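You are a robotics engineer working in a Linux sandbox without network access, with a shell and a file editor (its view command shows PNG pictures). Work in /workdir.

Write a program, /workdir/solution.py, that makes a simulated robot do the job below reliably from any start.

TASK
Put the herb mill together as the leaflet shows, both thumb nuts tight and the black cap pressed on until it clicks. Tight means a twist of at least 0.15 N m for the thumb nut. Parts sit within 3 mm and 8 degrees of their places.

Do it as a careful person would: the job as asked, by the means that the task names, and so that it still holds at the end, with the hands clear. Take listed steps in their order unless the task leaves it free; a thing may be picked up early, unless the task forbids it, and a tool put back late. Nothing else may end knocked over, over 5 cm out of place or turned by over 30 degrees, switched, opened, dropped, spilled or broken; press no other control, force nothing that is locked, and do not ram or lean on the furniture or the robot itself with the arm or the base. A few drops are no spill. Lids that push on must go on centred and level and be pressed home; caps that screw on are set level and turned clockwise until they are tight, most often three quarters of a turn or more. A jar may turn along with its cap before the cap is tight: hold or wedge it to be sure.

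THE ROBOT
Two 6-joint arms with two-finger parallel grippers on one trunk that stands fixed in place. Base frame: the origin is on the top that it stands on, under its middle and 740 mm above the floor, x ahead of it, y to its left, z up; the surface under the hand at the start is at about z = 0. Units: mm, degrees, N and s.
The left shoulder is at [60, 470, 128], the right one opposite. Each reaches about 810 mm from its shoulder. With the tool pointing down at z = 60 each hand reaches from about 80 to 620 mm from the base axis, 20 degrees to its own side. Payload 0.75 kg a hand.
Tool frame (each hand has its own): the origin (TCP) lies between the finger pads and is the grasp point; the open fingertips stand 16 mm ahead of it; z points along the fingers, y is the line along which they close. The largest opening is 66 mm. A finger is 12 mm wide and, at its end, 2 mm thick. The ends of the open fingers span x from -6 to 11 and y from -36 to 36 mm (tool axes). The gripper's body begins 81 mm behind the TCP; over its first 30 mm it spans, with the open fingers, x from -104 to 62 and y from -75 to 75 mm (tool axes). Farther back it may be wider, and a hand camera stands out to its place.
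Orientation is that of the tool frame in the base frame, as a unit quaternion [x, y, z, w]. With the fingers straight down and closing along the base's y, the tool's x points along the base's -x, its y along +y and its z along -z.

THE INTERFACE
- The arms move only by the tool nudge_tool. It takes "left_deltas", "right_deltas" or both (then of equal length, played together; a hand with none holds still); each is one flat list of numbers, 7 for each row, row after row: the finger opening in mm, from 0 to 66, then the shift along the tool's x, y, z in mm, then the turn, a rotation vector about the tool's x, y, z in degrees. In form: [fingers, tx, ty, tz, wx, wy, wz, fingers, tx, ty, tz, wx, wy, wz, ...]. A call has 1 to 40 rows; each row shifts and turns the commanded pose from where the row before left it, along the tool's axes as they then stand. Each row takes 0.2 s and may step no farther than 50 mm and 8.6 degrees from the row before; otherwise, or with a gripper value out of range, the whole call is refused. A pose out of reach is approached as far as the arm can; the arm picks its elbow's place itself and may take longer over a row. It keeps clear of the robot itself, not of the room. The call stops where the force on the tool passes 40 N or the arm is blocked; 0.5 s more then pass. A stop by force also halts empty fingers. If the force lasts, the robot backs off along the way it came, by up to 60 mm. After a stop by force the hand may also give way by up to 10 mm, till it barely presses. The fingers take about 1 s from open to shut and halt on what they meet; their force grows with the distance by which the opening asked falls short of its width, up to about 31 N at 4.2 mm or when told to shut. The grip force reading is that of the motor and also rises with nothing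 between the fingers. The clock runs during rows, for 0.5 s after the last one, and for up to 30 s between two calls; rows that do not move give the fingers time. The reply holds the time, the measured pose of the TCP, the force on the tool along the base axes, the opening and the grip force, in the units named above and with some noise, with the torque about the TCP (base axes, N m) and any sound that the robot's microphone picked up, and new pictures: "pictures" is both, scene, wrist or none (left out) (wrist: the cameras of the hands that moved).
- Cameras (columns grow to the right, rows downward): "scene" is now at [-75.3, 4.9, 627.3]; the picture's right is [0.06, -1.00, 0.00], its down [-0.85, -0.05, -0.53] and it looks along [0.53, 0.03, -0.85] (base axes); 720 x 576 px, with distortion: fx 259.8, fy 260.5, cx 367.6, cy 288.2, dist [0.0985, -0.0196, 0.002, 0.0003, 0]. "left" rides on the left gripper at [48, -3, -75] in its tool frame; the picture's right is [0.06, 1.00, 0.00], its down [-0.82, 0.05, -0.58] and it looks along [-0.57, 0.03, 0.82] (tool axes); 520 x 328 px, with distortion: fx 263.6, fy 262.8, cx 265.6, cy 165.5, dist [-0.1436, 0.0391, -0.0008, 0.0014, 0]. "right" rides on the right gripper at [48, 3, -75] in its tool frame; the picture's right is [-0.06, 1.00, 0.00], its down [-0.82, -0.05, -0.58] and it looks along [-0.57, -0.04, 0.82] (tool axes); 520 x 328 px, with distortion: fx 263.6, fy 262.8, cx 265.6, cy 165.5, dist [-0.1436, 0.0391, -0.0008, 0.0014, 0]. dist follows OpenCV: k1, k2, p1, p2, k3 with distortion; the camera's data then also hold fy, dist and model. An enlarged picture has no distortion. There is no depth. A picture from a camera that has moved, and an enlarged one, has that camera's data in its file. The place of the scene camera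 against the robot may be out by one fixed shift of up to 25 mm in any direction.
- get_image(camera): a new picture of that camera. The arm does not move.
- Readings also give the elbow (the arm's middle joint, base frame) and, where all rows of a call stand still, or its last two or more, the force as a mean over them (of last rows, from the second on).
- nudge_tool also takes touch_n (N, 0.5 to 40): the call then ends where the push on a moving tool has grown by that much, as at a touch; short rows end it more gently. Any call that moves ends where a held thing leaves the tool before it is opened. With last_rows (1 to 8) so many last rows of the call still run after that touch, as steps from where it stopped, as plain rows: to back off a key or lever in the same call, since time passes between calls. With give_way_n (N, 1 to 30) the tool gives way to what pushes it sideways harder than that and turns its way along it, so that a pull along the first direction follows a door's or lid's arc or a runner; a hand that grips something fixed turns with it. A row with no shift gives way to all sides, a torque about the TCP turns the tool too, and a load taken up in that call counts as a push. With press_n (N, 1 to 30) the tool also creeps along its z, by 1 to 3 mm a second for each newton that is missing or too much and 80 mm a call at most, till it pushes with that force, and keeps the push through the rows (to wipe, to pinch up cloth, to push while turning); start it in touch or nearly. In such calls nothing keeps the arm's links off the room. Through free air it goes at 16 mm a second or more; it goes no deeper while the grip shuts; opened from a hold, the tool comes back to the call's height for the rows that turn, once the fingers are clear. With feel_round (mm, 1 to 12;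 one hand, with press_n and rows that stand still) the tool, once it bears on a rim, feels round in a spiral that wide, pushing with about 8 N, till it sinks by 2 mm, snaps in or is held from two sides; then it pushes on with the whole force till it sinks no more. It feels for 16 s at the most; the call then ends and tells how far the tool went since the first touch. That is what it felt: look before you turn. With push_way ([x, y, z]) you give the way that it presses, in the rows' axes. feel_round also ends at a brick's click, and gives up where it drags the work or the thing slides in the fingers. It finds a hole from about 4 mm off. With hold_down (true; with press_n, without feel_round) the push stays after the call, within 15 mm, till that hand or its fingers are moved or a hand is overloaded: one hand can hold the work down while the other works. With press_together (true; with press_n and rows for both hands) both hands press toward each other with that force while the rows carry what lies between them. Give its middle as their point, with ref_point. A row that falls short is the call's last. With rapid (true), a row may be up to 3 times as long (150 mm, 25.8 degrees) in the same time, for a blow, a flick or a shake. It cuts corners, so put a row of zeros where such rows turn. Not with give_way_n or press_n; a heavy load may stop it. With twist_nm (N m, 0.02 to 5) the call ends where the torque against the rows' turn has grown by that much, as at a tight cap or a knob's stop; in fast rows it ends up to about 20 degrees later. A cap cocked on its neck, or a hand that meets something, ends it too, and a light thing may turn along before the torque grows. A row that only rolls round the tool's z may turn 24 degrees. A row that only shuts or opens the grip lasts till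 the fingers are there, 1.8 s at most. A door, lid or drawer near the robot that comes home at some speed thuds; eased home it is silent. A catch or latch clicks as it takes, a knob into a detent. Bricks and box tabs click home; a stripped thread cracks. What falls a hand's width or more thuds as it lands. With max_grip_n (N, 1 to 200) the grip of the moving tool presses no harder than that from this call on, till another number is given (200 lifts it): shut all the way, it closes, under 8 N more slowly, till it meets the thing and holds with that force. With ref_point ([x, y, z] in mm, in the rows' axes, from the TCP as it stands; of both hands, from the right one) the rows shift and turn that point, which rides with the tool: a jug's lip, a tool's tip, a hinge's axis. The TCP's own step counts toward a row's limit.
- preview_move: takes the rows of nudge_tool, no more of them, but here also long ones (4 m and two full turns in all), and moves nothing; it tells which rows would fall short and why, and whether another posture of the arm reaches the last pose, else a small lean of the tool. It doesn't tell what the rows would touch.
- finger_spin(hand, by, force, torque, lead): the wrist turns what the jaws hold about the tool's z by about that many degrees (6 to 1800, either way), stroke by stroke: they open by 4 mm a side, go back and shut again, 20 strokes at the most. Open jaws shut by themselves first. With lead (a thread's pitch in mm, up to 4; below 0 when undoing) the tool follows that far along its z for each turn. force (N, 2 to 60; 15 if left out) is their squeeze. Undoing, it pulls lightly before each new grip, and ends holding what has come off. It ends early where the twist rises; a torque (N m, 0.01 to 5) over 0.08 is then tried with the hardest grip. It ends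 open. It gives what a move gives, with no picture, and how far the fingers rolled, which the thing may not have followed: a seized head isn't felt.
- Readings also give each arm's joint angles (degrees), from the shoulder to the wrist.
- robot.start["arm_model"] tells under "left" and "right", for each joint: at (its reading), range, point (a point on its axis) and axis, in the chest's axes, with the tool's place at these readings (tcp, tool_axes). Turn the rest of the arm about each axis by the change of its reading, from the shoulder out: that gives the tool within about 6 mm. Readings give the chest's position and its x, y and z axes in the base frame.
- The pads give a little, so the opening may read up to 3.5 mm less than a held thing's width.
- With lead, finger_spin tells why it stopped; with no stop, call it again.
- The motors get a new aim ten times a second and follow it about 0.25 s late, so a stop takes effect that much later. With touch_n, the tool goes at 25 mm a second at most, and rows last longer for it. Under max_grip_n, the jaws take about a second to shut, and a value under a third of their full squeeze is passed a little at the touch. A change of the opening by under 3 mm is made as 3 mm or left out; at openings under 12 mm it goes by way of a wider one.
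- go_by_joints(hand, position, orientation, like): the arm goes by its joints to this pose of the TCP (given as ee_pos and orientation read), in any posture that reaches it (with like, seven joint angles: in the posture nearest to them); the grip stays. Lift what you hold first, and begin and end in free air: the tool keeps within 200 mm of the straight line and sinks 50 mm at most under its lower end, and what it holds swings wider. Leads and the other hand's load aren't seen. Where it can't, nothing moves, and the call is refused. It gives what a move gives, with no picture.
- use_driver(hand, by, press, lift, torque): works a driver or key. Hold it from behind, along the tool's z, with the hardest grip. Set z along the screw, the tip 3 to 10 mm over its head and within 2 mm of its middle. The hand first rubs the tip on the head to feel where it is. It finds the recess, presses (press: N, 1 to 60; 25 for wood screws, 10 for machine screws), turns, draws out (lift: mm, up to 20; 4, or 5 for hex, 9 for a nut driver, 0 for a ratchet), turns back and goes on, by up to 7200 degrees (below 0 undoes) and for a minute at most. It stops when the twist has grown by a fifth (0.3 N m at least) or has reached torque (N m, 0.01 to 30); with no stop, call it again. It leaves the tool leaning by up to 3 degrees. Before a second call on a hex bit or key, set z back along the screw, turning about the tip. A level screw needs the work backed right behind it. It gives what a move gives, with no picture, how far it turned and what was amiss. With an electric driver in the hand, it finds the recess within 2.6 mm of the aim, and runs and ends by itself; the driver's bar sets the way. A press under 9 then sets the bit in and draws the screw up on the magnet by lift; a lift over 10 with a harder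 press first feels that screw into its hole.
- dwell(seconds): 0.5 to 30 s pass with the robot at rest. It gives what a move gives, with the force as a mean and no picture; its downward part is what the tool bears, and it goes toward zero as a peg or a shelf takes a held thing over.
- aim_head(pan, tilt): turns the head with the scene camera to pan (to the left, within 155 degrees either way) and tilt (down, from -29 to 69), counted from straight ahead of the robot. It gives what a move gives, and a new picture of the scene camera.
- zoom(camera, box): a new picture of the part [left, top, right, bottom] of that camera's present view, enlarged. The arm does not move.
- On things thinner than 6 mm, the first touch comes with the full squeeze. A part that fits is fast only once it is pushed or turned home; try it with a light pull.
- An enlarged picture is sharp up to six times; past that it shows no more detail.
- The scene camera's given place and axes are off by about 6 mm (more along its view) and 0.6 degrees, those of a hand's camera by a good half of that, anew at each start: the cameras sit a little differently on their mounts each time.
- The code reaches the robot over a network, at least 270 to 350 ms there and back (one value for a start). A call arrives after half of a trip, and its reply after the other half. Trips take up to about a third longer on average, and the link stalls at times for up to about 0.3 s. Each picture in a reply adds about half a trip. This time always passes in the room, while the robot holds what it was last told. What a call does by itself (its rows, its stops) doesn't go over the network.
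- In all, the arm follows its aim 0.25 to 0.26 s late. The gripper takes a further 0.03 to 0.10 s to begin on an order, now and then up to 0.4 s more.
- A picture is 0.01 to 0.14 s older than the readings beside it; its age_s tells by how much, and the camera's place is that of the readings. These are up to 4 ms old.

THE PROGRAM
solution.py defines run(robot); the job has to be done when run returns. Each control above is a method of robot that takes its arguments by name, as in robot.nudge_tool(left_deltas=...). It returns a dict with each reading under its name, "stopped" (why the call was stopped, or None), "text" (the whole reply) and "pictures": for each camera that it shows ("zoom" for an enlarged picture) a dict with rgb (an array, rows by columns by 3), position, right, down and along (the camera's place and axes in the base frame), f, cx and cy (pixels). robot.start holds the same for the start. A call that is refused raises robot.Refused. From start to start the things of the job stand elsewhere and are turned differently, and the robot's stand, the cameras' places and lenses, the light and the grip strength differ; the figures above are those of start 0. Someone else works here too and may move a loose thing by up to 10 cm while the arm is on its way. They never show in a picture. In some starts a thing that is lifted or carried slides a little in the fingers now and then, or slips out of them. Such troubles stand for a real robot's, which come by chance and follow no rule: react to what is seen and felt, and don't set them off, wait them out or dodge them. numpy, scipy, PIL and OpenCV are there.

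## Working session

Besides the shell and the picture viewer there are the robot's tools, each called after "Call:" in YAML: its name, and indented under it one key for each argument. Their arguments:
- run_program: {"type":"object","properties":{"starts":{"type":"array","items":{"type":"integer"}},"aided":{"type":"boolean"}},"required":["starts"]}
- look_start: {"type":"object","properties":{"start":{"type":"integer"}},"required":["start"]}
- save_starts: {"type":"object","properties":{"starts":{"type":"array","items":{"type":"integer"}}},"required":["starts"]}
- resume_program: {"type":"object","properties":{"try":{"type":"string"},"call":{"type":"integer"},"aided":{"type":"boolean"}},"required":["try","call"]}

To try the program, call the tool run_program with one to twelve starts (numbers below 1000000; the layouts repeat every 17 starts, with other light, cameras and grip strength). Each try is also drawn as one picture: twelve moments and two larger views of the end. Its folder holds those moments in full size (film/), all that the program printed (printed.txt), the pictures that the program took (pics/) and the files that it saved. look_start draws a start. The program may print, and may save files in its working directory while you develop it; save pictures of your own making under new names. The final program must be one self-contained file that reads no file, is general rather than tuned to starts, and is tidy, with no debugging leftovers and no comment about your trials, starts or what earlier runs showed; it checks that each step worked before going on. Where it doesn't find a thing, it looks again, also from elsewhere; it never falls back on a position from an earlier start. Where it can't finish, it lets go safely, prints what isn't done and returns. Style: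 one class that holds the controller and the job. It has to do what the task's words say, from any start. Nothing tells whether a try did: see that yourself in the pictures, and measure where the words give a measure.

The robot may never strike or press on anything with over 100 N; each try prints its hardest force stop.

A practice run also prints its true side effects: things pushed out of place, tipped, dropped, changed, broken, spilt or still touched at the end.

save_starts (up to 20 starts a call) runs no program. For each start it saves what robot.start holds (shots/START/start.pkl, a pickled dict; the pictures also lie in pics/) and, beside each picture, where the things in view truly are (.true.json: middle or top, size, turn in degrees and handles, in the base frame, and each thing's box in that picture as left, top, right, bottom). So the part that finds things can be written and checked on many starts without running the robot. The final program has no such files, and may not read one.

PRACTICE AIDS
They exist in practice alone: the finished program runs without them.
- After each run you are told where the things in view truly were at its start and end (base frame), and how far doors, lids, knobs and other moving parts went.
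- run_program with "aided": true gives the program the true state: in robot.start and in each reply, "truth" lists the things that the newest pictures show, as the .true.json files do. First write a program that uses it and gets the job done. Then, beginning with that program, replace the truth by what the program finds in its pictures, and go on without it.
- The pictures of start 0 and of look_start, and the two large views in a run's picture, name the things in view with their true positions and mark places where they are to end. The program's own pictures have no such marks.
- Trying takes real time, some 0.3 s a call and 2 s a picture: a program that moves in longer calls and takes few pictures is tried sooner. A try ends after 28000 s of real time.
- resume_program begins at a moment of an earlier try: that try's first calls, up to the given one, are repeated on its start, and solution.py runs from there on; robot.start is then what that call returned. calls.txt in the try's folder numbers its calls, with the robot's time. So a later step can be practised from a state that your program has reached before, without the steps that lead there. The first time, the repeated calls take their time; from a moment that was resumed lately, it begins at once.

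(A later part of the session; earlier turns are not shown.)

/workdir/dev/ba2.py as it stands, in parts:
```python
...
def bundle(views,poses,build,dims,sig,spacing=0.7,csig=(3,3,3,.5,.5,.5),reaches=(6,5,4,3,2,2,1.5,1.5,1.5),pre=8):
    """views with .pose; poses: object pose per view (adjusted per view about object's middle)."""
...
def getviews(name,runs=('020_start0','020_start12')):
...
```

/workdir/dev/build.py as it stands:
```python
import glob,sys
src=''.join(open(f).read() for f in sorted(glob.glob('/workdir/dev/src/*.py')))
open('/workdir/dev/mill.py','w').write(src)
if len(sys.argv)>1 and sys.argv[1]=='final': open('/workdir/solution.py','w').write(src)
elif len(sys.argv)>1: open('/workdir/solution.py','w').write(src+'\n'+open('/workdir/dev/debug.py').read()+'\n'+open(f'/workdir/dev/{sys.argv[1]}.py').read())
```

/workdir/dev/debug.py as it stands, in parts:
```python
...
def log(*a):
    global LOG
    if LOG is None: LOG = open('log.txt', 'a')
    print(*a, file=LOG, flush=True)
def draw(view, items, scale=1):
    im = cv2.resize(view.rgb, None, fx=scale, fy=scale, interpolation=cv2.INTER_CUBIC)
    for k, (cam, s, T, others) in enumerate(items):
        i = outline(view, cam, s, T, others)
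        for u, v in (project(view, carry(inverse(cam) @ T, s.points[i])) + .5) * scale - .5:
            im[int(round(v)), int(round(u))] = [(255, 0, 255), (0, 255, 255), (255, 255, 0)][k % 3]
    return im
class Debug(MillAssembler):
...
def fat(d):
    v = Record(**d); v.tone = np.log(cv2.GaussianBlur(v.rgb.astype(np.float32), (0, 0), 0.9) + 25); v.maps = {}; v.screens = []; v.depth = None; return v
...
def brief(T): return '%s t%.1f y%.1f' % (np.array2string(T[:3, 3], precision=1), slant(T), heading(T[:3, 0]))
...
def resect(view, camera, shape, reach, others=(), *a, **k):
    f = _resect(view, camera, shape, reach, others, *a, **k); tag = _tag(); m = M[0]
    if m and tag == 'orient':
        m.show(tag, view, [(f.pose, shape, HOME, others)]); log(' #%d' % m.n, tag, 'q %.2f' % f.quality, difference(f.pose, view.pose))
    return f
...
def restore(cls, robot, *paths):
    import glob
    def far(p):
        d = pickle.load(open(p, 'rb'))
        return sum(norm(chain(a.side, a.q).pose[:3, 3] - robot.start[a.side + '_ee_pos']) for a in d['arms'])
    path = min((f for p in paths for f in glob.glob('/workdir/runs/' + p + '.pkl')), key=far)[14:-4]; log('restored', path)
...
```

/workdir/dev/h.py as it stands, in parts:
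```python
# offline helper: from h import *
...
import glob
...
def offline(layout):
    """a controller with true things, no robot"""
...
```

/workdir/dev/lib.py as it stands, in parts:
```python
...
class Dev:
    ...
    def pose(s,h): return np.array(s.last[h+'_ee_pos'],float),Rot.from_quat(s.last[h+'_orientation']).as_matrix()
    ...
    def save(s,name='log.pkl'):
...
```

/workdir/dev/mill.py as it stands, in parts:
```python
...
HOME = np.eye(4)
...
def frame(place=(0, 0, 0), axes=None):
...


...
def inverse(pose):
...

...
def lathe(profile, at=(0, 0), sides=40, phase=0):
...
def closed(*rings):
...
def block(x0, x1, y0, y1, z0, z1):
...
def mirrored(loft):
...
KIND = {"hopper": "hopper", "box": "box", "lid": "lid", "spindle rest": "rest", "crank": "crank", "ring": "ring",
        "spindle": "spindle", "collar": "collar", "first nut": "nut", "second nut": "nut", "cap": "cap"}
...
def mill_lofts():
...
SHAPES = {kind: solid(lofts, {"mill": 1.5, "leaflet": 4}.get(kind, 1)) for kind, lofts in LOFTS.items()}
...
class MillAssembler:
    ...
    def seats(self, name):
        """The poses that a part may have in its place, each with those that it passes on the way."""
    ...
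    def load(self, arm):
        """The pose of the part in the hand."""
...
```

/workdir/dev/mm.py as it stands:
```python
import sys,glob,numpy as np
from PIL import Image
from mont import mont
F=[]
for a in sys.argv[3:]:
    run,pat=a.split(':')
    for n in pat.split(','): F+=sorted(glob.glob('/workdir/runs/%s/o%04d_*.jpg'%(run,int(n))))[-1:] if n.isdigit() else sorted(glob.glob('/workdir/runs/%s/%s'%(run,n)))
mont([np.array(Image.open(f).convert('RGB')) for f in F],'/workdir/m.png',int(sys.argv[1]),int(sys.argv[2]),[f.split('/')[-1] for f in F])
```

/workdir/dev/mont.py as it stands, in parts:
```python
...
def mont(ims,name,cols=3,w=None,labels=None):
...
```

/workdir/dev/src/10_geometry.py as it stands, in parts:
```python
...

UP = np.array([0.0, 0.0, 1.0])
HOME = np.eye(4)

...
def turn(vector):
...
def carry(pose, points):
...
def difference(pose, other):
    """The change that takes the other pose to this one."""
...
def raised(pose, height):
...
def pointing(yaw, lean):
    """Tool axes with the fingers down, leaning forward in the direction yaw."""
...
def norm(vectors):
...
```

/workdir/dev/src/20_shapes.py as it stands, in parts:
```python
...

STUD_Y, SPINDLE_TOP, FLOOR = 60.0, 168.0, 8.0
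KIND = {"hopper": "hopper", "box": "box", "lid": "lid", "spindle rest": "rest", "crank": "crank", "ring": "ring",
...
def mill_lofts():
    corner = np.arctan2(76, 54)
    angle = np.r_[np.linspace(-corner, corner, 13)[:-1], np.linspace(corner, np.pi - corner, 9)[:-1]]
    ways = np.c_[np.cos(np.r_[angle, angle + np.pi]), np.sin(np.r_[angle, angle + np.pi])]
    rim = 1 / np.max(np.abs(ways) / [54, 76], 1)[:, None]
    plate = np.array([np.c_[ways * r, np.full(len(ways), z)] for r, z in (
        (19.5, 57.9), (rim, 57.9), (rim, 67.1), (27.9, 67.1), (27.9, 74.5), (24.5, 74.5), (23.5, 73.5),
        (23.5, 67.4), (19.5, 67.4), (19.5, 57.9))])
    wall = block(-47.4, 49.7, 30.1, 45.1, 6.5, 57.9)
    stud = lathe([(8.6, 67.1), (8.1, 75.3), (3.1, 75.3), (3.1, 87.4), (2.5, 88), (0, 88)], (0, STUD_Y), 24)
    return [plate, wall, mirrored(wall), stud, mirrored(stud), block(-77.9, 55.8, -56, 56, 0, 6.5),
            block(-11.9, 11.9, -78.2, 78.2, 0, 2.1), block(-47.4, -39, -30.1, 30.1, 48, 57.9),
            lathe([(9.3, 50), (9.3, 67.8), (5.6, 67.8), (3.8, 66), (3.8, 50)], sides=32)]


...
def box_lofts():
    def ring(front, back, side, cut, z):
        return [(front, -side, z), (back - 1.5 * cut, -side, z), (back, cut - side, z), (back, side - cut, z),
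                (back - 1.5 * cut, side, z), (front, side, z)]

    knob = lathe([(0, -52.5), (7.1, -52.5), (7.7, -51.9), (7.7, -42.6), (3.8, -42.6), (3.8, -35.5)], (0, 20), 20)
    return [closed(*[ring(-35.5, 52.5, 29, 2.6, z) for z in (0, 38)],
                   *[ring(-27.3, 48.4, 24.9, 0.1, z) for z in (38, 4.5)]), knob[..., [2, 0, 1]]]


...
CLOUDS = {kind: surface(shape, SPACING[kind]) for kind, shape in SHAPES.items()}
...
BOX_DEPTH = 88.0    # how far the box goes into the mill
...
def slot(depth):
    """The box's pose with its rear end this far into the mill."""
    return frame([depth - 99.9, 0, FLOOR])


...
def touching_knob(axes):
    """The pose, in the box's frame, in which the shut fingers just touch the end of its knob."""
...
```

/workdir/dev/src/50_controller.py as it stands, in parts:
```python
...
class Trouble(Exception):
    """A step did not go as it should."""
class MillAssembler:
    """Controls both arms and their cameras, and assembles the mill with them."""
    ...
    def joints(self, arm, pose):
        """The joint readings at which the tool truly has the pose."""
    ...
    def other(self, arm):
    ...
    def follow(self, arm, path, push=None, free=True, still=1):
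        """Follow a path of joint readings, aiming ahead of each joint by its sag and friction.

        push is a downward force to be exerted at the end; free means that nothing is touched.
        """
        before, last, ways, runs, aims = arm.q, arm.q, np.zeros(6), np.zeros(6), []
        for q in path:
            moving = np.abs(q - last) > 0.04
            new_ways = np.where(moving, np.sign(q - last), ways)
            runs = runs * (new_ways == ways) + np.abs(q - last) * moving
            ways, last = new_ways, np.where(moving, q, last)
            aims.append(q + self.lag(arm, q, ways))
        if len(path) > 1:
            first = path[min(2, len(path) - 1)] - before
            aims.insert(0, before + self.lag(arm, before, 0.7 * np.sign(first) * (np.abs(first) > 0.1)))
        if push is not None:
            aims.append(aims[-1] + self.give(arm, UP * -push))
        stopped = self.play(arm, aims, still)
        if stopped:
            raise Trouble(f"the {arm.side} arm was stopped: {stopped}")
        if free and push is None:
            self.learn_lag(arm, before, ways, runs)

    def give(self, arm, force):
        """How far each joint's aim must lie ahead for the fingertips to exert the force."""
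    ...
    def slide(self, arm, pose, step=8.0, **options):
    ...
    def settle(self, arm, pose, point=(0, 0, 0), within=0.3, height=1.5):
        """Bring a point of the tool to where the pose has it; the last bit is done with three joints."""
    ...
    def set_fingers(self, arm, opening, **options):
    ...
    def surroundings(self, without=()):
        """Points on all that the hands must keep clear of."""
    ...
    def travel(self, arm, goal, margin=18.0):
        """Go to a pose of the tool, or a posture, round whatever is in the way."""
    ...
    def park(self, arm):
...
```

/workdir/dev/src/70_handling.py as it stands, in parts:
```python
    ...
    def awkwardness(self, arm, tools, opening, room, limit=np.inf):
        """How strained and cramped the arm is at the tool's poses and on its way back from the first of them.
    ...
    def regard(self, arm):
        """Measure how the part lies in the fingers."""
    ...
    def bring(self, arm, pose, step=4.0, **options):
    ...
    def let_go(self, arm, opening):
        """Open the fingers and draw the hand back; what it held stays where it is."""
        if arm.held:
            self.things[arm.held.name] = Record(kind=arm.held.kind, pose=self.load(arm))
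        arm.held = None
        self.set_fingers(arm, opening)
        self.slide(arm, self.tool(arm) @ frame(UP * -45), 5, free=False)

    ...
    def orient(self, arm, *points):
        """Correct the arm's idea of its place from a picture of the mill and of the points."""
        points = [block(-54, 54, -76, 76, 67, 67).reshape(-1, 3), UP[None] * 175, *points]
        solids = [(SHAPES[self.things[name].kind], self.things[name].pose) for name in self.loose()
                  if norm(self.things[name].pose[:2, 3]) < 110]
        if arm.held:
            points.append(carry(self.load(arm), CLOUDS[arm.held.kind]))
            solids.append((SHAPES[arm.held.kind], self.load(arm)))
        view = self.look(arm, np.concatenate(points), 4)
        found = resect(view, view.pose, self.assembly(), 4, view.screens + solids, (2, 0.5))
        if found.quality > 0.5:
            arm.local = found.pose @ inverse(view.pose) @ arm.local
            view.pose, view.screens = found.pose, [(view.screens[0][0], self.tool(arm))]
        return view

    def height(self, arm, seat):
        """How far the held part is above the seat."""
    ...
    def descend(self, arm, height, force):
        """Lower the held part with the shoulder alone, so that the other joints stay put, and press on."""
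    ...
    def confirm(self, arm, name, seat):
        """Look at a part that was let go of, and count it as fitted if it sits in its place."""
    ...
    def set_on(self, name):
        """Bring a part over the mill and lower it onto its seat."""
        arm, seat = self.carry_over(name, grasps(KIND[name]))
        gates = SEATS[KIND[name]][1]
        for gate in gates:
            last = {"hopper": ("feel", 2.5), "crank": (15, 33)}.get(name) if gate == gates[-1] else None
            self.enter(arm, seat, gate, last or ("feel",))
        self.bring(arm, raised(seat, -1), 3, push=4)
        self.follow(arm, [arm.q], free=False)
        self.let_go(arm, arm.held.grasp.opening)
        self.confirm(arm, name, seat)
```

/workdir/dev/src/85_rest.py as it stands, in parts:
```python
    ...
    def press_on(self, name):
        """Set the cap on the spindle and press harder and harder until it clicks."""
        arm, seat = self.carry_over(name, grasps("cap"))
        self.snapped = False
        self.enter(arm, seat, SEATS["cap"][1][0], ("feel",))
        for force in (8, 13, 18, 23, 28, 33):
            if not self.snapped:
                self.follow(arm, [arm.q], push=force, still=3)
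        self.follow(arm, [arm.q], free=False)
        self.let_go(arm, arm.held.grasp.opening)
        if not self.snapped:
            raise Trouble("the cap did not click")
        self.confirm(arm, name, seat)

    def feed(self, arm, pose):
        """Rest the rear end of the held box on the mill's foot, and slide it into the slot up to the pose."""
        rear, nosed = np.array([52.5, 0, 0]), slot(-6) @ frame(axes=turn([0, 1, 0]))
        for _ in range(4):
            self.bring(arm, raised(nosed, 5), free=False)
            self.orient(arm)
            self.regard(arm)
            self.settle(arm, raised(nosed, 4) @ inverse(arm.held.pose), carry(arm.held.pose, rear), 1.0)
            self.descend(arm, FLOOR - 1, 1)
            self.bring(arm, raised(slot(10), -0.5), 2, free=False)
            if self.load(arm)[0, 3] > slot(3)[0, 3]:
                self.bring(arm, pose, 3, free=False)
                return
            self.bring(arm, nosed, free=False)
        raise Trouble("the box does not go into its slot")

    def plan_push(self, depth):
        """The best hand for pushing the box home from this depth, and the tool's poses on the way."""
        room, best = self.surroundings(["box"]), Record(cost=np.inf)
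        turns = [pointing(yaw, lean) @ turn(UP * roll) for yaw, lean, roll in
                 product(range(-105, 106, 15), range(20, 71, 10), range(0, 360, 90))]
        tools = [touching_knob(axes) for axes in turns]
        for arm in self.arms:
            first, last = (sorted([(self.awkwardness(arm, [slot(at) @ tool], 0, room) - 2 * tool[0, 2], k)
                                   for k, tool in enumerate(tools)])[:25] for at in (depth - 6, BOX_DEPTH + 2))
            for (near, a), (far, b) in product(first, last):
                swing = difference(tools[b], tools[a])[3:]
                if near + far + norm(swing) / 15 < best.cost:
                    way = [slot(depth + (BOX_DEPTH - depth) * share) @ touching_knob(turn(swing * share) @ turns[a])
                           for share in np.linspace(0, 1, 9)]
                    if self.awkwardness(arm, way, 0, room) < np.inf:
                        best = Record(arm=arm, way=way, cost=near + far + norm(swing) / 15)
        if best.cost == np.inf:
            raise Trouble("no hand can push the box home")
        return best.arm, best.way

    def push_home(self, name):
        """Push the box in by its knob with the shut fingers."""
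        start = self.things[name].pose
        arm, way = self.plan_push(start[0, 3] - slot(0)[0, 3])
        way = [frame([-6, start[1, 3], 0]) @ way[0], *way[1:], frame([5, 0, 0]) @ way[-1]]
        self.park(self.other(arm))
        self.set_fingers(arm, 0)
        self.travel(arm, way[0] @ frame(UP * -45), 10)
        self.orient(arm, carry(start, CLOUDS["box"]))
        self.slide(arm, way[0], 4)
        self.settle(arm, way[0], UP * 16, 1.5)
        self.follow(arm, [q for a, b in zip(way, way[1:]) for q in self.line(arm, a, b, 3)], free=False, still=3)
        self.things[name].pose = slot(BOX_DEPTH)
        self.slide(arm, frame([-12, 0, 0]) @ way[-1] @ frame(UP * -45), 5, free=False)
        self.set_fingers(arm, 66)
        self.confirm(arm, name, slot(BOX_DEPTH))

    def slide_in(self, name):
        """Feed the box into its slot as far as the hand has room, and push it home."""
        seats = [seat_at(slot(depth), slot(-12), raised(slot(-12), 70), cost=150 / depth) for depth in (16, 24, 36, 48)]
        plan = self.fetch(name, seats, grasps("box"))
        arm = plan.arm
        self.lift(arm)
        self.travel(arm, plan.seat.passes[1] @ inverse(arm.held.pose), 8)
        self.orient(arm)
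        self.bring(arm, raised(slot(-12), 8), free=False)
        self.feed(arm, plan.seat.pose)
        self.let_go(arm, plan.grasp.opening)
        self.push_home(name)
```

View /workdir/m.png

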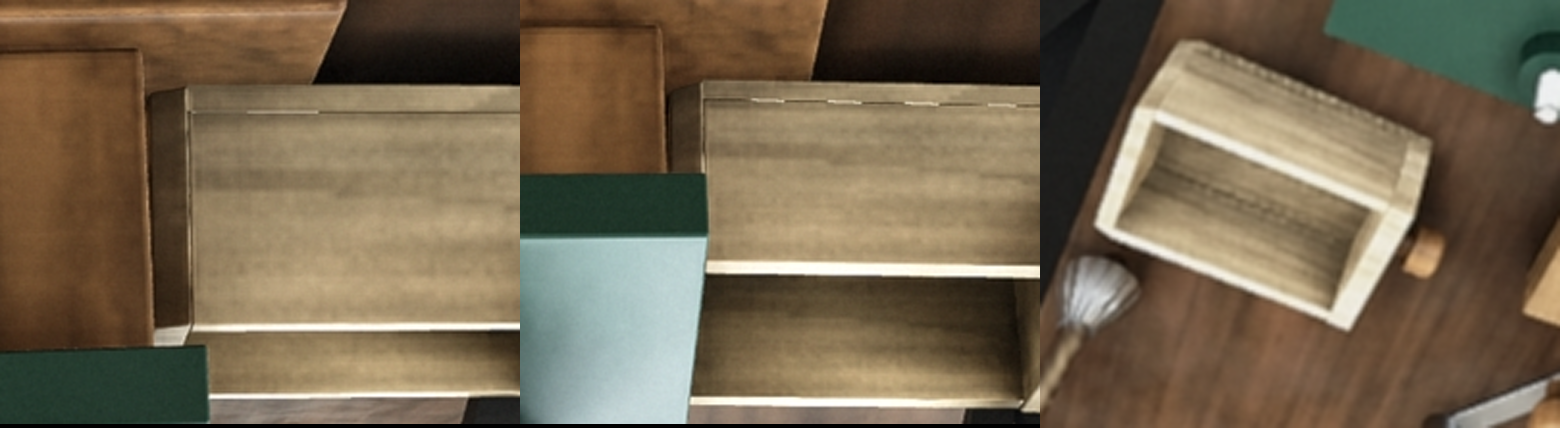

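```bash
cd /workdir/dev; cat > t24.py <<'E'
from ba2 import *
D=load('039_start3'); V=[fat(v) for v in D['views']][:4]
def mill(d):
    L=mill_lofts(); wall=block(d.w0,d.w1,30.1,d.wy,d.ap,57.9)
    L[1],L[2],L[5]=wall,mirrored(wall),block(d.a0,d.a1,-d.ay,d.ay,0,d.ap); return L
m=offline(3); parts=[]
for n in ('spindle','ring','hopper','lid'): parts.append((SHAPES[KIND[n]],m.seats(n)[0].pose))
parts+=[(SHAPES['nut'],frame([0,y,82])) for y in (60,-60)]
for v in V:
    v.screens=[(SHAPES['box'],D['load'])]+parts; v.pose=resect(v,v.pose,SHAPES['mill'],10,v.screens).pose
S,P,d=bundle(V,[HOME]*4,mill,dict(w0=-47.4,w1=49.7,wy=45.1,ap=6.5,a0=-77.9,a1=55.8,ay=56),dict(wy=.3,ay=.3),pre=0)
for v,p in zip(V,P): v.pose=inverse(p)@v.pose
def box(d):
    def ring(front, back, side, cx, cy, z):
        return [(front, -side, z), (back - cx, -side, z), (back, cy - side, z), (back, side - cy, z),(back - cx, side, z), (front, side, z)]
    knob = lathe([(0, -52.5), (d.kr-.6, -52.5), (d.kr, -51.9), (d.kr, d.kx), (3.8, d.kx), (3.8, d.f)], (0, d.kz), 20)
    return [closed(*[ring(d.f, 52.5, 29, d.cx,d.cy, z) for z in (0, 38)], *[ring(d.fi, d.bi, d.si, 0.1,0.1, z) for z in (38, d.fl)]), knob[..., [2, 0, 1]]]
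vs,ps=getviews('box')
for v in V: v.screens=[(S,HOME)]
B,P,d=bundle(vs+V,ps+[D['load']]*4,box,dict(f=-35.5,fi=-28.5,bi=46.5,si=25,cx=6,cy=3.5,fl=4,kr=7.7,kx=-43,kz=20),{},pre=3)
for p in P[-4:]: print(brief(p))
mont([draw(v,[(v.pose,B,p,v.screens)],1.3) for v,p in zip(vs+V,P)][-9:],'/workdir/m.png',3,520)
E
python3 t24.py
```

```text
w0=-49.30(0.13), w1=50.20(0.27), wy=44.39(0.20), ap=6.18(0.08), a0=-78.25(0.19), a1=55.68(0.38), ay=56.08(0.16)
Q [0.91 0.84 0.93 0.95]
f=-35.51(0.07), fi=-27.29(0.09), bi=46.62(0.08), si=24.86(0.04), cx=6.27(0.46), cy=2.58(0.13), fl=4.86(0.15), kr=7.80(0.05), kx=-42.84(0.12), kz=20.26(0.08)
Q [0.95 0.78 0.91 0.74 0.84 0.9  0.89 0.95 0.82 0.92 0.94 0.69 0.84 0.93 0.87 0.77 0.78 0.74]
[-104.7   -1.2    7.3] t1.3 y-0.5
[-105.1   -0.6    7.3] t1.7 y-0.4
[-104.8   -0.6    6.3] t1.1 y-0.5
[-105.     0.3    5.5] t1.2 y-0.5
```

View /workdir/m.png

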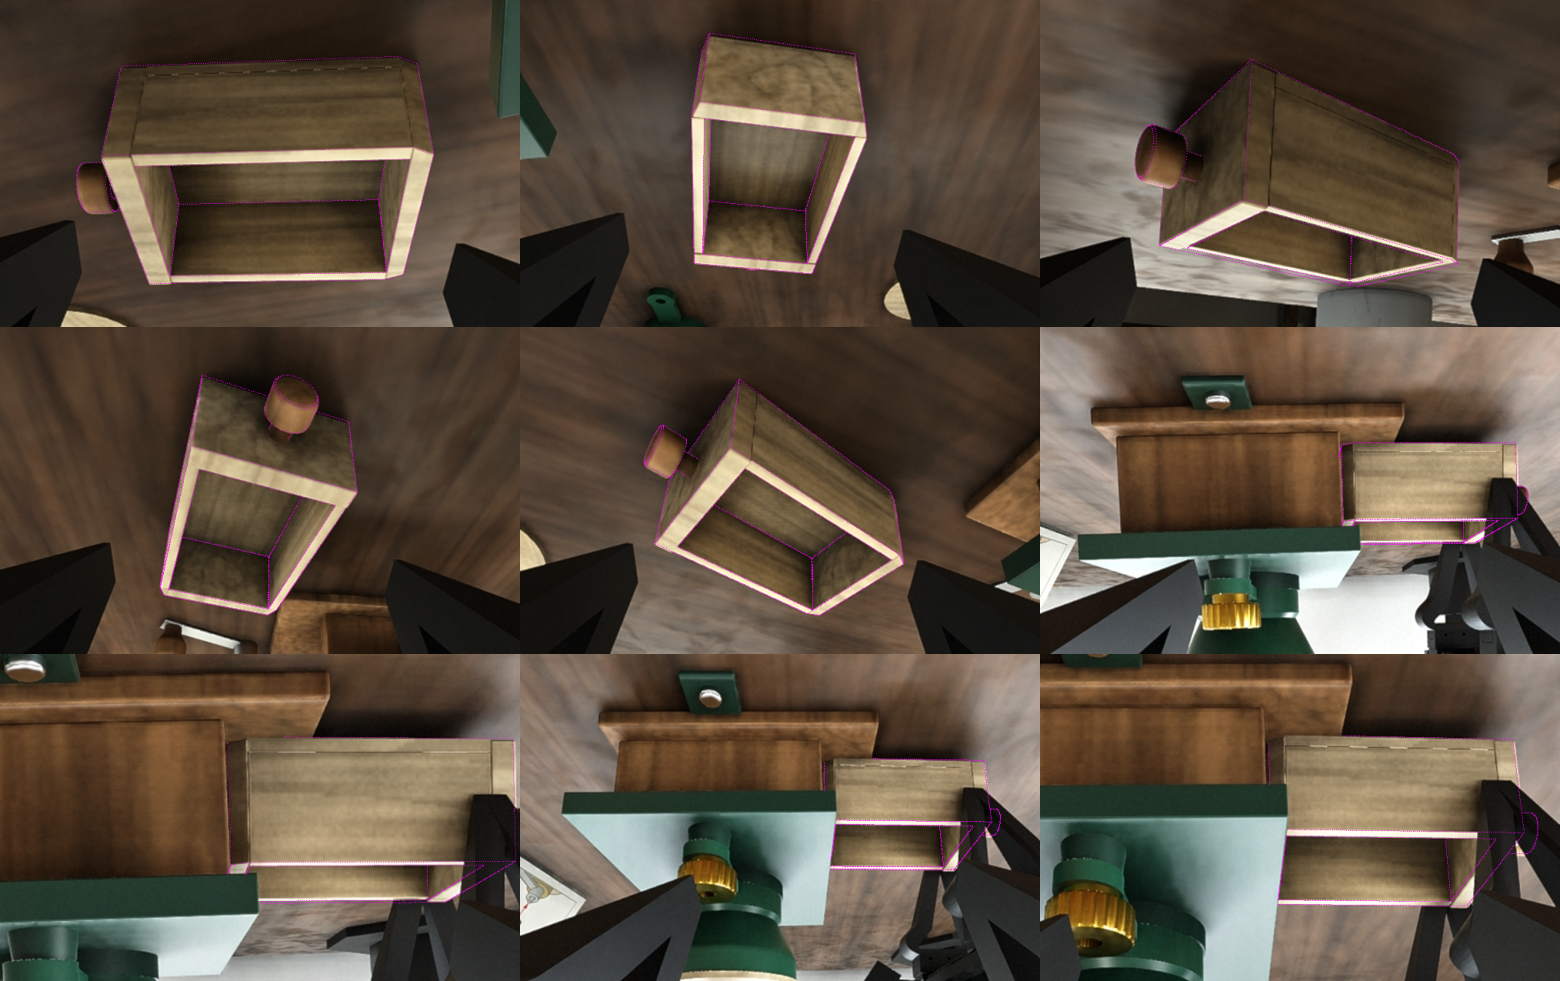

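```bash
cd /workdir/dev; python3 - <<'E'
import re
def sub(f,a,b,n=1):
    s=open('src/'+f).read(); assert s.count(a)>=1,(f,a); open('src/'+f,'w').write(s.replace(a,b) if n==0 else s.replace(a,b,n))
sub('20_shapes.py','wall = block(-47.4, 49.7, 30.1, 45.1, 6.5, 57.9)','wall = block(-49.5, 50, 30.1, 44.7, 6.5, 57.9)')
sub('20_shapes.py','block(-47.4, -39, -30.1, 30.1, 48, 57.9)','block(-49.5, -39, -30.1, 30.1, 48, 57.9)')
sub('20_shapes.py','''(back - 1.5 * cut, -side, z), (back, cut - side, z), (back, side - cut, z),
                (back - 1.5 * cut, side, z)''','''(back - 2.3 * cut, -side, z), (back, cut - side, z), (back, side - cut, z),
                (back - 2.3 * cut, side, z)''')
sub('20_shapes.py','ring(-27.3, 48.4, 24.9, 0.1, z) for z in (38, 4.5)','ring(-27.3, 46.6, 24.9, 0.1, z) for z in (38, 4.8)')
sub('20_shapes.py','frame([depth - 99.9, 0, FLOOR])','frame([depth - 102, 0, FLOOR])')
sub('20_shapes.py','60.0, 168.0, 8.0','60.0, 168.0, 7.0')
sub('10_geometry.py','UP = np.array([0.0, 0.0, 1.0])\n','AHEAD, LEFT, UP = np.eye(3)\n')
sub('50_controller.py','''push is a downward force to be exerted at the end;''','''push is a force to be exerted at the end;''')
sub('50_controller.py','''            aims.append(aims[-1] + self.give(arm, UP * -push))''','''            aims[-1] = aims[-1] + self.give(arm, push)''')
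sub('70_handling.py','3, push=4)','3, push=UP * -4)')
sub('85_rest.py','push=force, still=3','push=UP * -force, still=3')
s=open('src/85_rest.py').read()
a=s.index('    def feed('); b=s.index('    def plan_push(')
s=s[:a]+'''    def shove(self, arm, tool_at, depth, end, step, limit):
        """Move the box deeper in steps, pushing harder, up to the limit, where it does not give.

        tool_at gives the tool's pose for each depth of the box. Returns the depth that was reached.
        """
        force = 0.0
        while depth < end - 1 and force <= limit:
            goal = min(depth + step, end)
            self.follow(arm, [self.joints(arm, tool_at(goal))], push=AHEAD * force)
            reached = goal + (carry(self.tool(arm), UP * 16) - carry(tool_at(goal), UP * 16))[0]
            force = force + 1.2 if reached < depth + 1.5 else max(0.0, force - 0.1 * max(0, reached - goal))
            depth = reached
        self.follow(arm, [arm.q], free=False)
        return depth

    def feed(self, arm, depth):
        """Rest the rear end of the held box on the mill's foot, and slide it this far into the slot."""
        nosed = frame(axes=turn([0, 0.7, 0]))
        for aside in (0, 3, -3, 0, 6, -6):
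            ready = frame(LEFT * aside) @ slot(-7) @ nosed
            self.bring(arm, raised(ready, 5), free=False)
            self.orient(arm)
            self.regard(arm)
            self.settle(arm, raised(ready, 4) @ inverse(arm.held.pose), carry(arm.held.pose, [52.5, 0, 0]), 1.0)
            self.descend(arm, FLOOR - 2, 0.5)
            offset = frame([0, aside, np.clip(self.height(arm, ready) + 0.3, -2, 3)])
            reached = self.shove(arm, lambda at: offset @ slot(at) @ nosed @ inverse(arm.held.pose), -7, depth, 3.5, 7)
            if reached > 10:
                return
            self.bring(arm, offset @ slot(-9), free=False)
        raise Trouble("the box does not go into its slot")

'''+s[b:]
a=s.index('    def plan_push('); b=s.index('    def slide_in(')
s=s[:a]+'''    def plan_push(self, depth):
        """The best hand for pushing the box home from this depth, and the tool's pose for each depth."""
        def course(first, last):
            swing = difference(last, first)[3:]
            return lambda at: slot(at) @ touching_knob(
                turn(swing * np.clip((at - depth) / max(BOX_DEPTH - depth, 10), 0, 1)) @ first[:3, :3])

        room, best = self.surroundings(["box"]), Record(cost=np.inf)
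        tools = [touching_knob(pointing(yaw, lean) @ turn(UP * roll)) for yaw, lean, roll in
                 product(range(-105, 106, 15), range(20, 71, 10), range(0, 360, 90))]
        for arm in self.arms:
            starts, ends = (sorted([(self.awkwardness(arm, [slot(at) @ tool], 0, room) - 2 * tool[0, 2], k)
                                    for k, tool in enumerate(tools)])[:25] for at in (depth - 6, BOX_DEPTH + 2))
            for (near, a), (far, b) in product(starts, ends):
                cost = near + far + norm(difference(tools[b], tools[a])[3:]) / 15
                if cost < best.cost:
                    tool_at = course(tools[a], tools[b])
                    if self.awkwardness(arm, list(map(tool_at, np.linspace(depth, BOX_DEPTH, 9))), 0, room) < np.inf:
                        best = Record(arm=arm, tool_at=tool_at, cost=cost)
        if best.cost == np.inf:
            raise Trouble("no hand can push the box home")
        return best.arm, best.tool_at

    def push_home(self, name):
        """Push the box in by its knob with the shut fingers, until it goes no farther."""
        start = self.things[name].pose
        depth = start[0, 3] - slot(0)[0, 3]
        arm, tool_at = self.plan_push(depth)
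        ready = frame(LEFT * carry(start, [-52, 0, 0])[1]) @ tool_at(depth - 6)
        self.park(self.other(arm))
        self.set_fingers(arm, 0)
        self.travel(arm, ready @ frame(UP * -45), 10)
        self.orient(arm, carry(start, CLOUDS["box"]))
        self.slide(arm, ready, 4)
        self.settle(arm, ready, UP * 16, 1.5)
        depth = self.shove(arm, tool_at, depth - 6, BOX_DEPTH + 8, 7, 7)
        self.things[name].pose = slot(min(depth, BOX_DEPTH))
        self.slide(arm, tool_at(depth - 12) @ frame(UP * -45), 5, free=False)
        self.set_fingers(arm, 66)
        self.park(arm)
        self.confirm(None, name, slot(BOX_DEPTH))

'''+s[b:]
s=s.replace("self.feed(arm, plan.seat.pose)","self.feed(arm, plan.seat.pose[0, 3] - slot(0)[0, 3])")
open('src/85_rest.py','w').write(s)
sub('70_handling.py','''        """Correct the arm's idea of its place from a picture of the mill and of the points."""''','''        """Take a picture of the mill and of the points, and correct the arm's idea of its place from it."""''')
sub('70_handling.py','''        if arm.held:
            points.append(carry(self.load''','''        if arm and arm.held:
            points.append(carry(self.load''')
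sub('70_handling.py','''        if found.quality > 0.5:
            arm.local = found.pose @ inverse(view.pose) @ arm.local
            view.pose, view.screens = found.pose, [(view.screens[0][0], self.tool(arm))]
''','''        if found.quality > 0.5:
            if arm:
                arm.local = found.pose @ inverse(view.pose) @ arm.local
                view.screens = [(view.screens[0][0], self.tool(arm))]
            view.pose = found.pose
''')
E
cat > x7.py <<'E'
def _follow(self, arm, path, push=None, **k):
    MillAssembler.follow(self, arm, path, push, **k)
    if push is not None: self.tell(arm, 'push %s' % push)
Debug.follow=_follow
def run(robot):
    m=restore(Debug,robot,'038_start3/st/527')
    try:
        arm=m.arms[0]
        m.feed(arm,16); m.truth('box'); m.let_go(arm,66); m.save('fed'); m.push_home('box'); m.truth('box'); m.save('box')
    except Exception: log(traceback.format_exc()); print('EXC')
E
python3 build.py x7
```

```text
(no output)
```

Call:
resume_program:
  try: "038_start3"
  call: 527
  aided: true

```text
start 3: the program ran to its end; ended at 1355 s after 49 calls; force stops 0; side effects: none; picture: runs/040_start3/film.png
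truly, at the start (base frame, mm): mill box middle [208.0, 121.0, 19.0], turned 71.0 degrees; burr spindle middle [486.0, -112.0, 58.0], turned 164.0 degrees; burr ring middle [338.0, -116.0, 10.0], turned -105.0 degrees; mill hopper middle [463.0, 61.0, 24.0], turned 86.0 degrees; hopper lid middle [312.0, 251.0, 8.0], turned 37.0 degrees; setting collar middle [436.0, -292.0, 5.0], turned 113.0 degrees; crank handle middle [336.0, -243.0, 17.0], turned 114.0 degrees; thumb nut middle [273.0, -197.0, 7.0], turned 85.0 degrees; thumb nut middle [248.0, -64.0, 7.0], turned -82.0 degrees; spindle cap middle [224.0, -22.0, 8.0], turned 61.0 degrees; spindle rest middle [420.0, -130.0, 11.0], turned -90.0 degrees; leaflet middle [631.0, -1.0, 133.0], turned -88.0 degrees
truly, at the end (base frame, mm): mill box middle [335.0, 31.0, 27.0], turned -90.0 degrees; mill hopper middle [351.0, 30.0, 100.0], turned 90.0 degrees; hopper lid middle [351.0, 29.0, 132.0], turned 111.0 degrees; setting collar middle [351.0, 29.0, 144.0], turned -97.0 degrees; crank handle middle [351.0, -2.0, 165.0], turned -91.0 degrees; thumb nut middle [350.0, 90.0, 89.0], turned -65.0 degrees; thumb nut middle [350.0, -30.0, 89.0], turned -84.0 degrees; spindle cap middle [352.0, 29.0, 169.0], turned 43.0 degrees
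```

```bash
cd /workdir/dev; cut -c1-220 ../runs/040_start3/log.txt; python3 mm.py 3 520 '040_start3:o*orient.jpg,o*confirm.jpg'
```

```text
restored 038_start3/st/527
 #528 bring t1274 [-109.5   -0.7   13.3] t0.6 y-0.2 F [-2.   5.3 -1.2] Mz -0.03 w 57.2 lag [-0.3 -0.4 -0.9  0.2 -0.2 -0.3]
 #529 orient q 0.00 [-1.52 -3.96 -4.7   0.    0.    0.  ]
 #530 regard box q 0.95/0.59 [-109.6   -0.7   13.3] t0.5 y-0.2 | true [-107.   -2.   15.] t1 y0
 #530 regard box q 0.95/0.59 [-109.6   -0.7   13.3] t0.5 y-0.2 | true [-107.   -2.   15.] t1 y0
 #534 settle t1281 [-109.     0.6   10. ] t0.8 y-0.3 F [ 0.3  0.6 -0.8] Mz 0.03 w 57.2 lag [-0.1 -1.1 -0.5  0.2 -0.2 -0.2]
 #535 descend t1283 [-109.2    0.9    6.6] t1.0 y-0.3 F [-0.1  1.7  2.5] Mz 0.01 w 57.2 lag [-0.  -0.  -0.7  0.2  0.2 -0.2]
 #536 push [0. 0. 0.] t1284 [-105.9    0.1    6.3] t0.6 y-0.3 F [ 2.1 -5.   0.1] Mz 0.03 w 57.2 lag [-0.4 -1.8 -0.1  0.5 -0.3 -0.4]
 #537 push [0. 0. 0.] t1286 [-102.9   -1.4    8.4] t0.6 y-0.2 F [-1.   1.2 -0.6] Mz 0.17 w 57.2 lag [-0.3 -1.  -0.9  0.2 -0.2 -0.3]
 #538 push [0. 0. 0.] t1287 [-102.9   -1.4    8.4] t0.7 y-0.2 F [-3.9  5.3  0.7] Mz 0.14 w 57.2 lag [-0.6 -0.2 -1.1  0.1 -0.1 -0.5]
 #539 push [1.2 0.  0. ] t1288 [-93.9   1.8   7.6] t0.7 y0.5 F [-0.4  1.1  0.7] Mz 0.04 w 57.2 lag [-0.2 -0.3 -0.7 -0.1 -0.1 -0.1]
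 #540 push [0.66 0.   0.  ] t1290 [-87.5   0.7   6.8] t0.8 y0.5 F [-2.2  5.3 -0.4] Mz 0.06 w 57.2 lag [-0.2 -0.6 -0.8 -0.  -0.3 -0.4]
 #541 push [0.36 0.   0.  ] t1291 [-85.4   0.4   7. ] t0.8 y0.0 F [-2.2  5.9 -0.3] Mz 0.10 w 57.2 lag [-0.3 -0.4 -1.1  0.  -0.2 -0.2]
   truth {'box': '[-83.  -1.   8.] yaw 0 tilt 1'}
 #544 let_go t1297 tool [-113.1   -0.3   86.3] F [-0.2  0.1 -2.3] Mz -0.03 w 66.0 lag [-0.3 -1.6 -1.2  0.2  0.3  0.3]
=== checkpoint fed call 544 clock 1296.7 cpu 1
 #547 orient q 0.00 [0. 0. 0. 0. 0. 0.]
 #548 settle t1309 tool [-152.4    3.9   39.2] F [-1.6  3.5  0.9] Mz 0.02 w 0.0 lag [ 0.2 -0.2 -1.   0.4 -0.4 -0.3]
 #549 push [0. 0. 0.] t1311 tool [-146.7    3.    39.4] F [-2.1  3.4  0.3] Mz 0.06 w 0.0 lag [-0.2 -0.1 -1.1 -0.1  0.  -0.1]
 #550 push [0. 0. 0.] t1312 tool [-141.6    1.8   39. ] F [-1.3  3.3  0.8] Mz 0.01 w 0.0 lag [ 0.1 -0.3 -1.  -0.3 -0.2  0.5]
 #551 push [0. 0. 0.] t1313 tool [-135.7    2.6   39.4] F [-1.4  4.4 -0.3] Mz -0.03 w 0.0 lag [ 0.3 -0.2 -1.  -0.4 -0.3  0.8]
 #552 push [0. 0. 0.] t1314 tool [-129.8    2.    38.6] F [-2.8  4.7  0.1] Mz 0.06 w 0.0 lag [ 0.1 -0.3 -1.1 -0.1 -0.   0. ]
 #553 push [0. 0. 0.] t1316 tool [-124.1    1.2   39.2] F [-2.3  5.7  1. ] Mz 0.03 w 0.0 lag [ 0.2 -0.3 -0.9 -0.4 -0.2  0.5]
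 #554 push [0. 0. 0.] t1317 tool [-118.2    2.4   39.3] F [-1.8  5.4 -0.2] Mz -0.02 w 0.0 lag [ 0.1 -0.1 -1.2  0.3 -0.1 -0.2]
 #555 push [0. 0. 0.] t1318 tool [-112.5    1.8   39.2] F [-1.4  4.5  0.6] Mz 0.01 w 0.0 lag [ 0.3 -0.2 -1.2 -0.4  0.   0.4]
 #556 push [0. 0. 0.] t1320 tool [-107.6    2.6   39.3] F [-1.2  4.4  0.7] Mz -0.06 w 0.0 lag [ 0.2  0.  -1.5 -0.1  0.2  0.3]
 #557 push [0. 0. 0.] t1321 tool [-102.4    1.9   39.6] F [-0.3  3.8  1.1] Mz 0.02 w 0.0 lag [ 0.1  0.  -1.4 -0.4  0.1  0.3]
 #558 push [0. 0. 0.] t1322 tool [-98.1   0.6  39.6] F [-2.1  4.6 -0.4] Mz 0.08 w 0.0 lag [ 0.1 -0.2 -1.1 -0.5 -0.1  0.3]
 #559 push [0. 0. 0.] t1323 tool [-93.5   0.5  39.3] F [-1.3  4.2  0.4] Mz 0.03 w 0.0 lag [ 0.1 -0.4 -0.8 -0.5 -0.4  0.3]
 #560 push [0. 0. 0.] t1325 tool [-88.2   0.3  39.1] F [-1.4  5.3  0.1] Mz -0.02 w 0.0 lag [ 0.2 -0.3 -1.  -0.4  0.   0.4]
 #561 push [0. 0. 0.] t1326 tool [-83.5   0.3  38.7] F [-1.3  4.5  0.8] Mz 0.01 w 0.0 lag [ 0.  -0.3 -1.2 -0.   0.1  0.2]
 #562 push [0. 0. 0.] t1327 tool [-80.9  -0.2  37.8] F [-4.2  4.9 -0.4] Mz 0.04 w 0.0 lag [-0.4 -0.2 -1.4 -0.7  0.4 -0.1]
 #563 push [0. 0. 0.] t1328 tool [-80.5  -1.9  37.9] F [-3.9  3.6  0.7] Mz 0.05 w 0.0 lag [-0.7 -0.4 -1.1 -0.7  0.1  0.1]
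 #564 push [1.2 0.  0. ] t1330 tool [-80.   -2.2  38.6] F [-2.4 -2.1 -2. ] Mz -0.03 w 0.0 lag [-1.5 -1.5 -1.1 -0.7  0.1  0.2]
 #565 push [2.4 0.  0. ] t1331 tool [-76.7  -3.5  40. ] F [-3.  -3.3 -0.8] Mz 0.04 w 0.0 lag [-2.  -0.9 -1.  -0.5  0.4 -0.4]
 #566 push [2.4 0.  0. ] t1332 tool [-74.7  -3.9  41.1] F [-3.2 -0.2  0.9] Mz 0.06 w 0.0 lag [-2.2 -0.1 -1.1 -0.4  0.5 -0.6]
 #567 push [2.4 0.  0. ] t1333 tool [-73.8  -4.1  41.3] F [-4.1 -2.9  2.3] Mz -0.08 w 0.0 lag [-2.  -0.1 -0.7 -0.5  0.6 -0.2]
 #568 push [3.6 0.  0. ] t1335 tool [-73.6  -4.1  41.3] F [-6.  -3.   1.8] Mz -0.18 w 0.0 lag [-2.7 -0.1 -0.3 -0.6  0.6  0.4]
 #569 push [4.8 0.  0. ] t1336 tool [-73.5  -4.1  41.4] F [-6.3 -2.6  2. ] Mz -0.12 w 0.0 lag [-3.4 -0.1 -0.3 -0.9  0.6  0.4]
 #570 push [6. 0. 0.] t1337 tool [-73.   -4.1  41.5] F [-6.9 -7.   2.8] Mz -0.05 w 0.0 lag [-4.  -0.1 -0.4 -1.1  0.7  0.4]
 #576 orient q 0.72 [-1.57  1.96 -1.44 -0.15 -0.17 -0.04]
 #576 confirm box q 0.85/0.32 [-14.    0.2   7.1] t0.5 y-0.8 | true [-15.   1.   8.] t0 y0
   truth {'box': '[-15.   1.   8.] yaw 0 tilt 0'}
=== checkpoint box call 576 clock 1354.3 cpu 7
```

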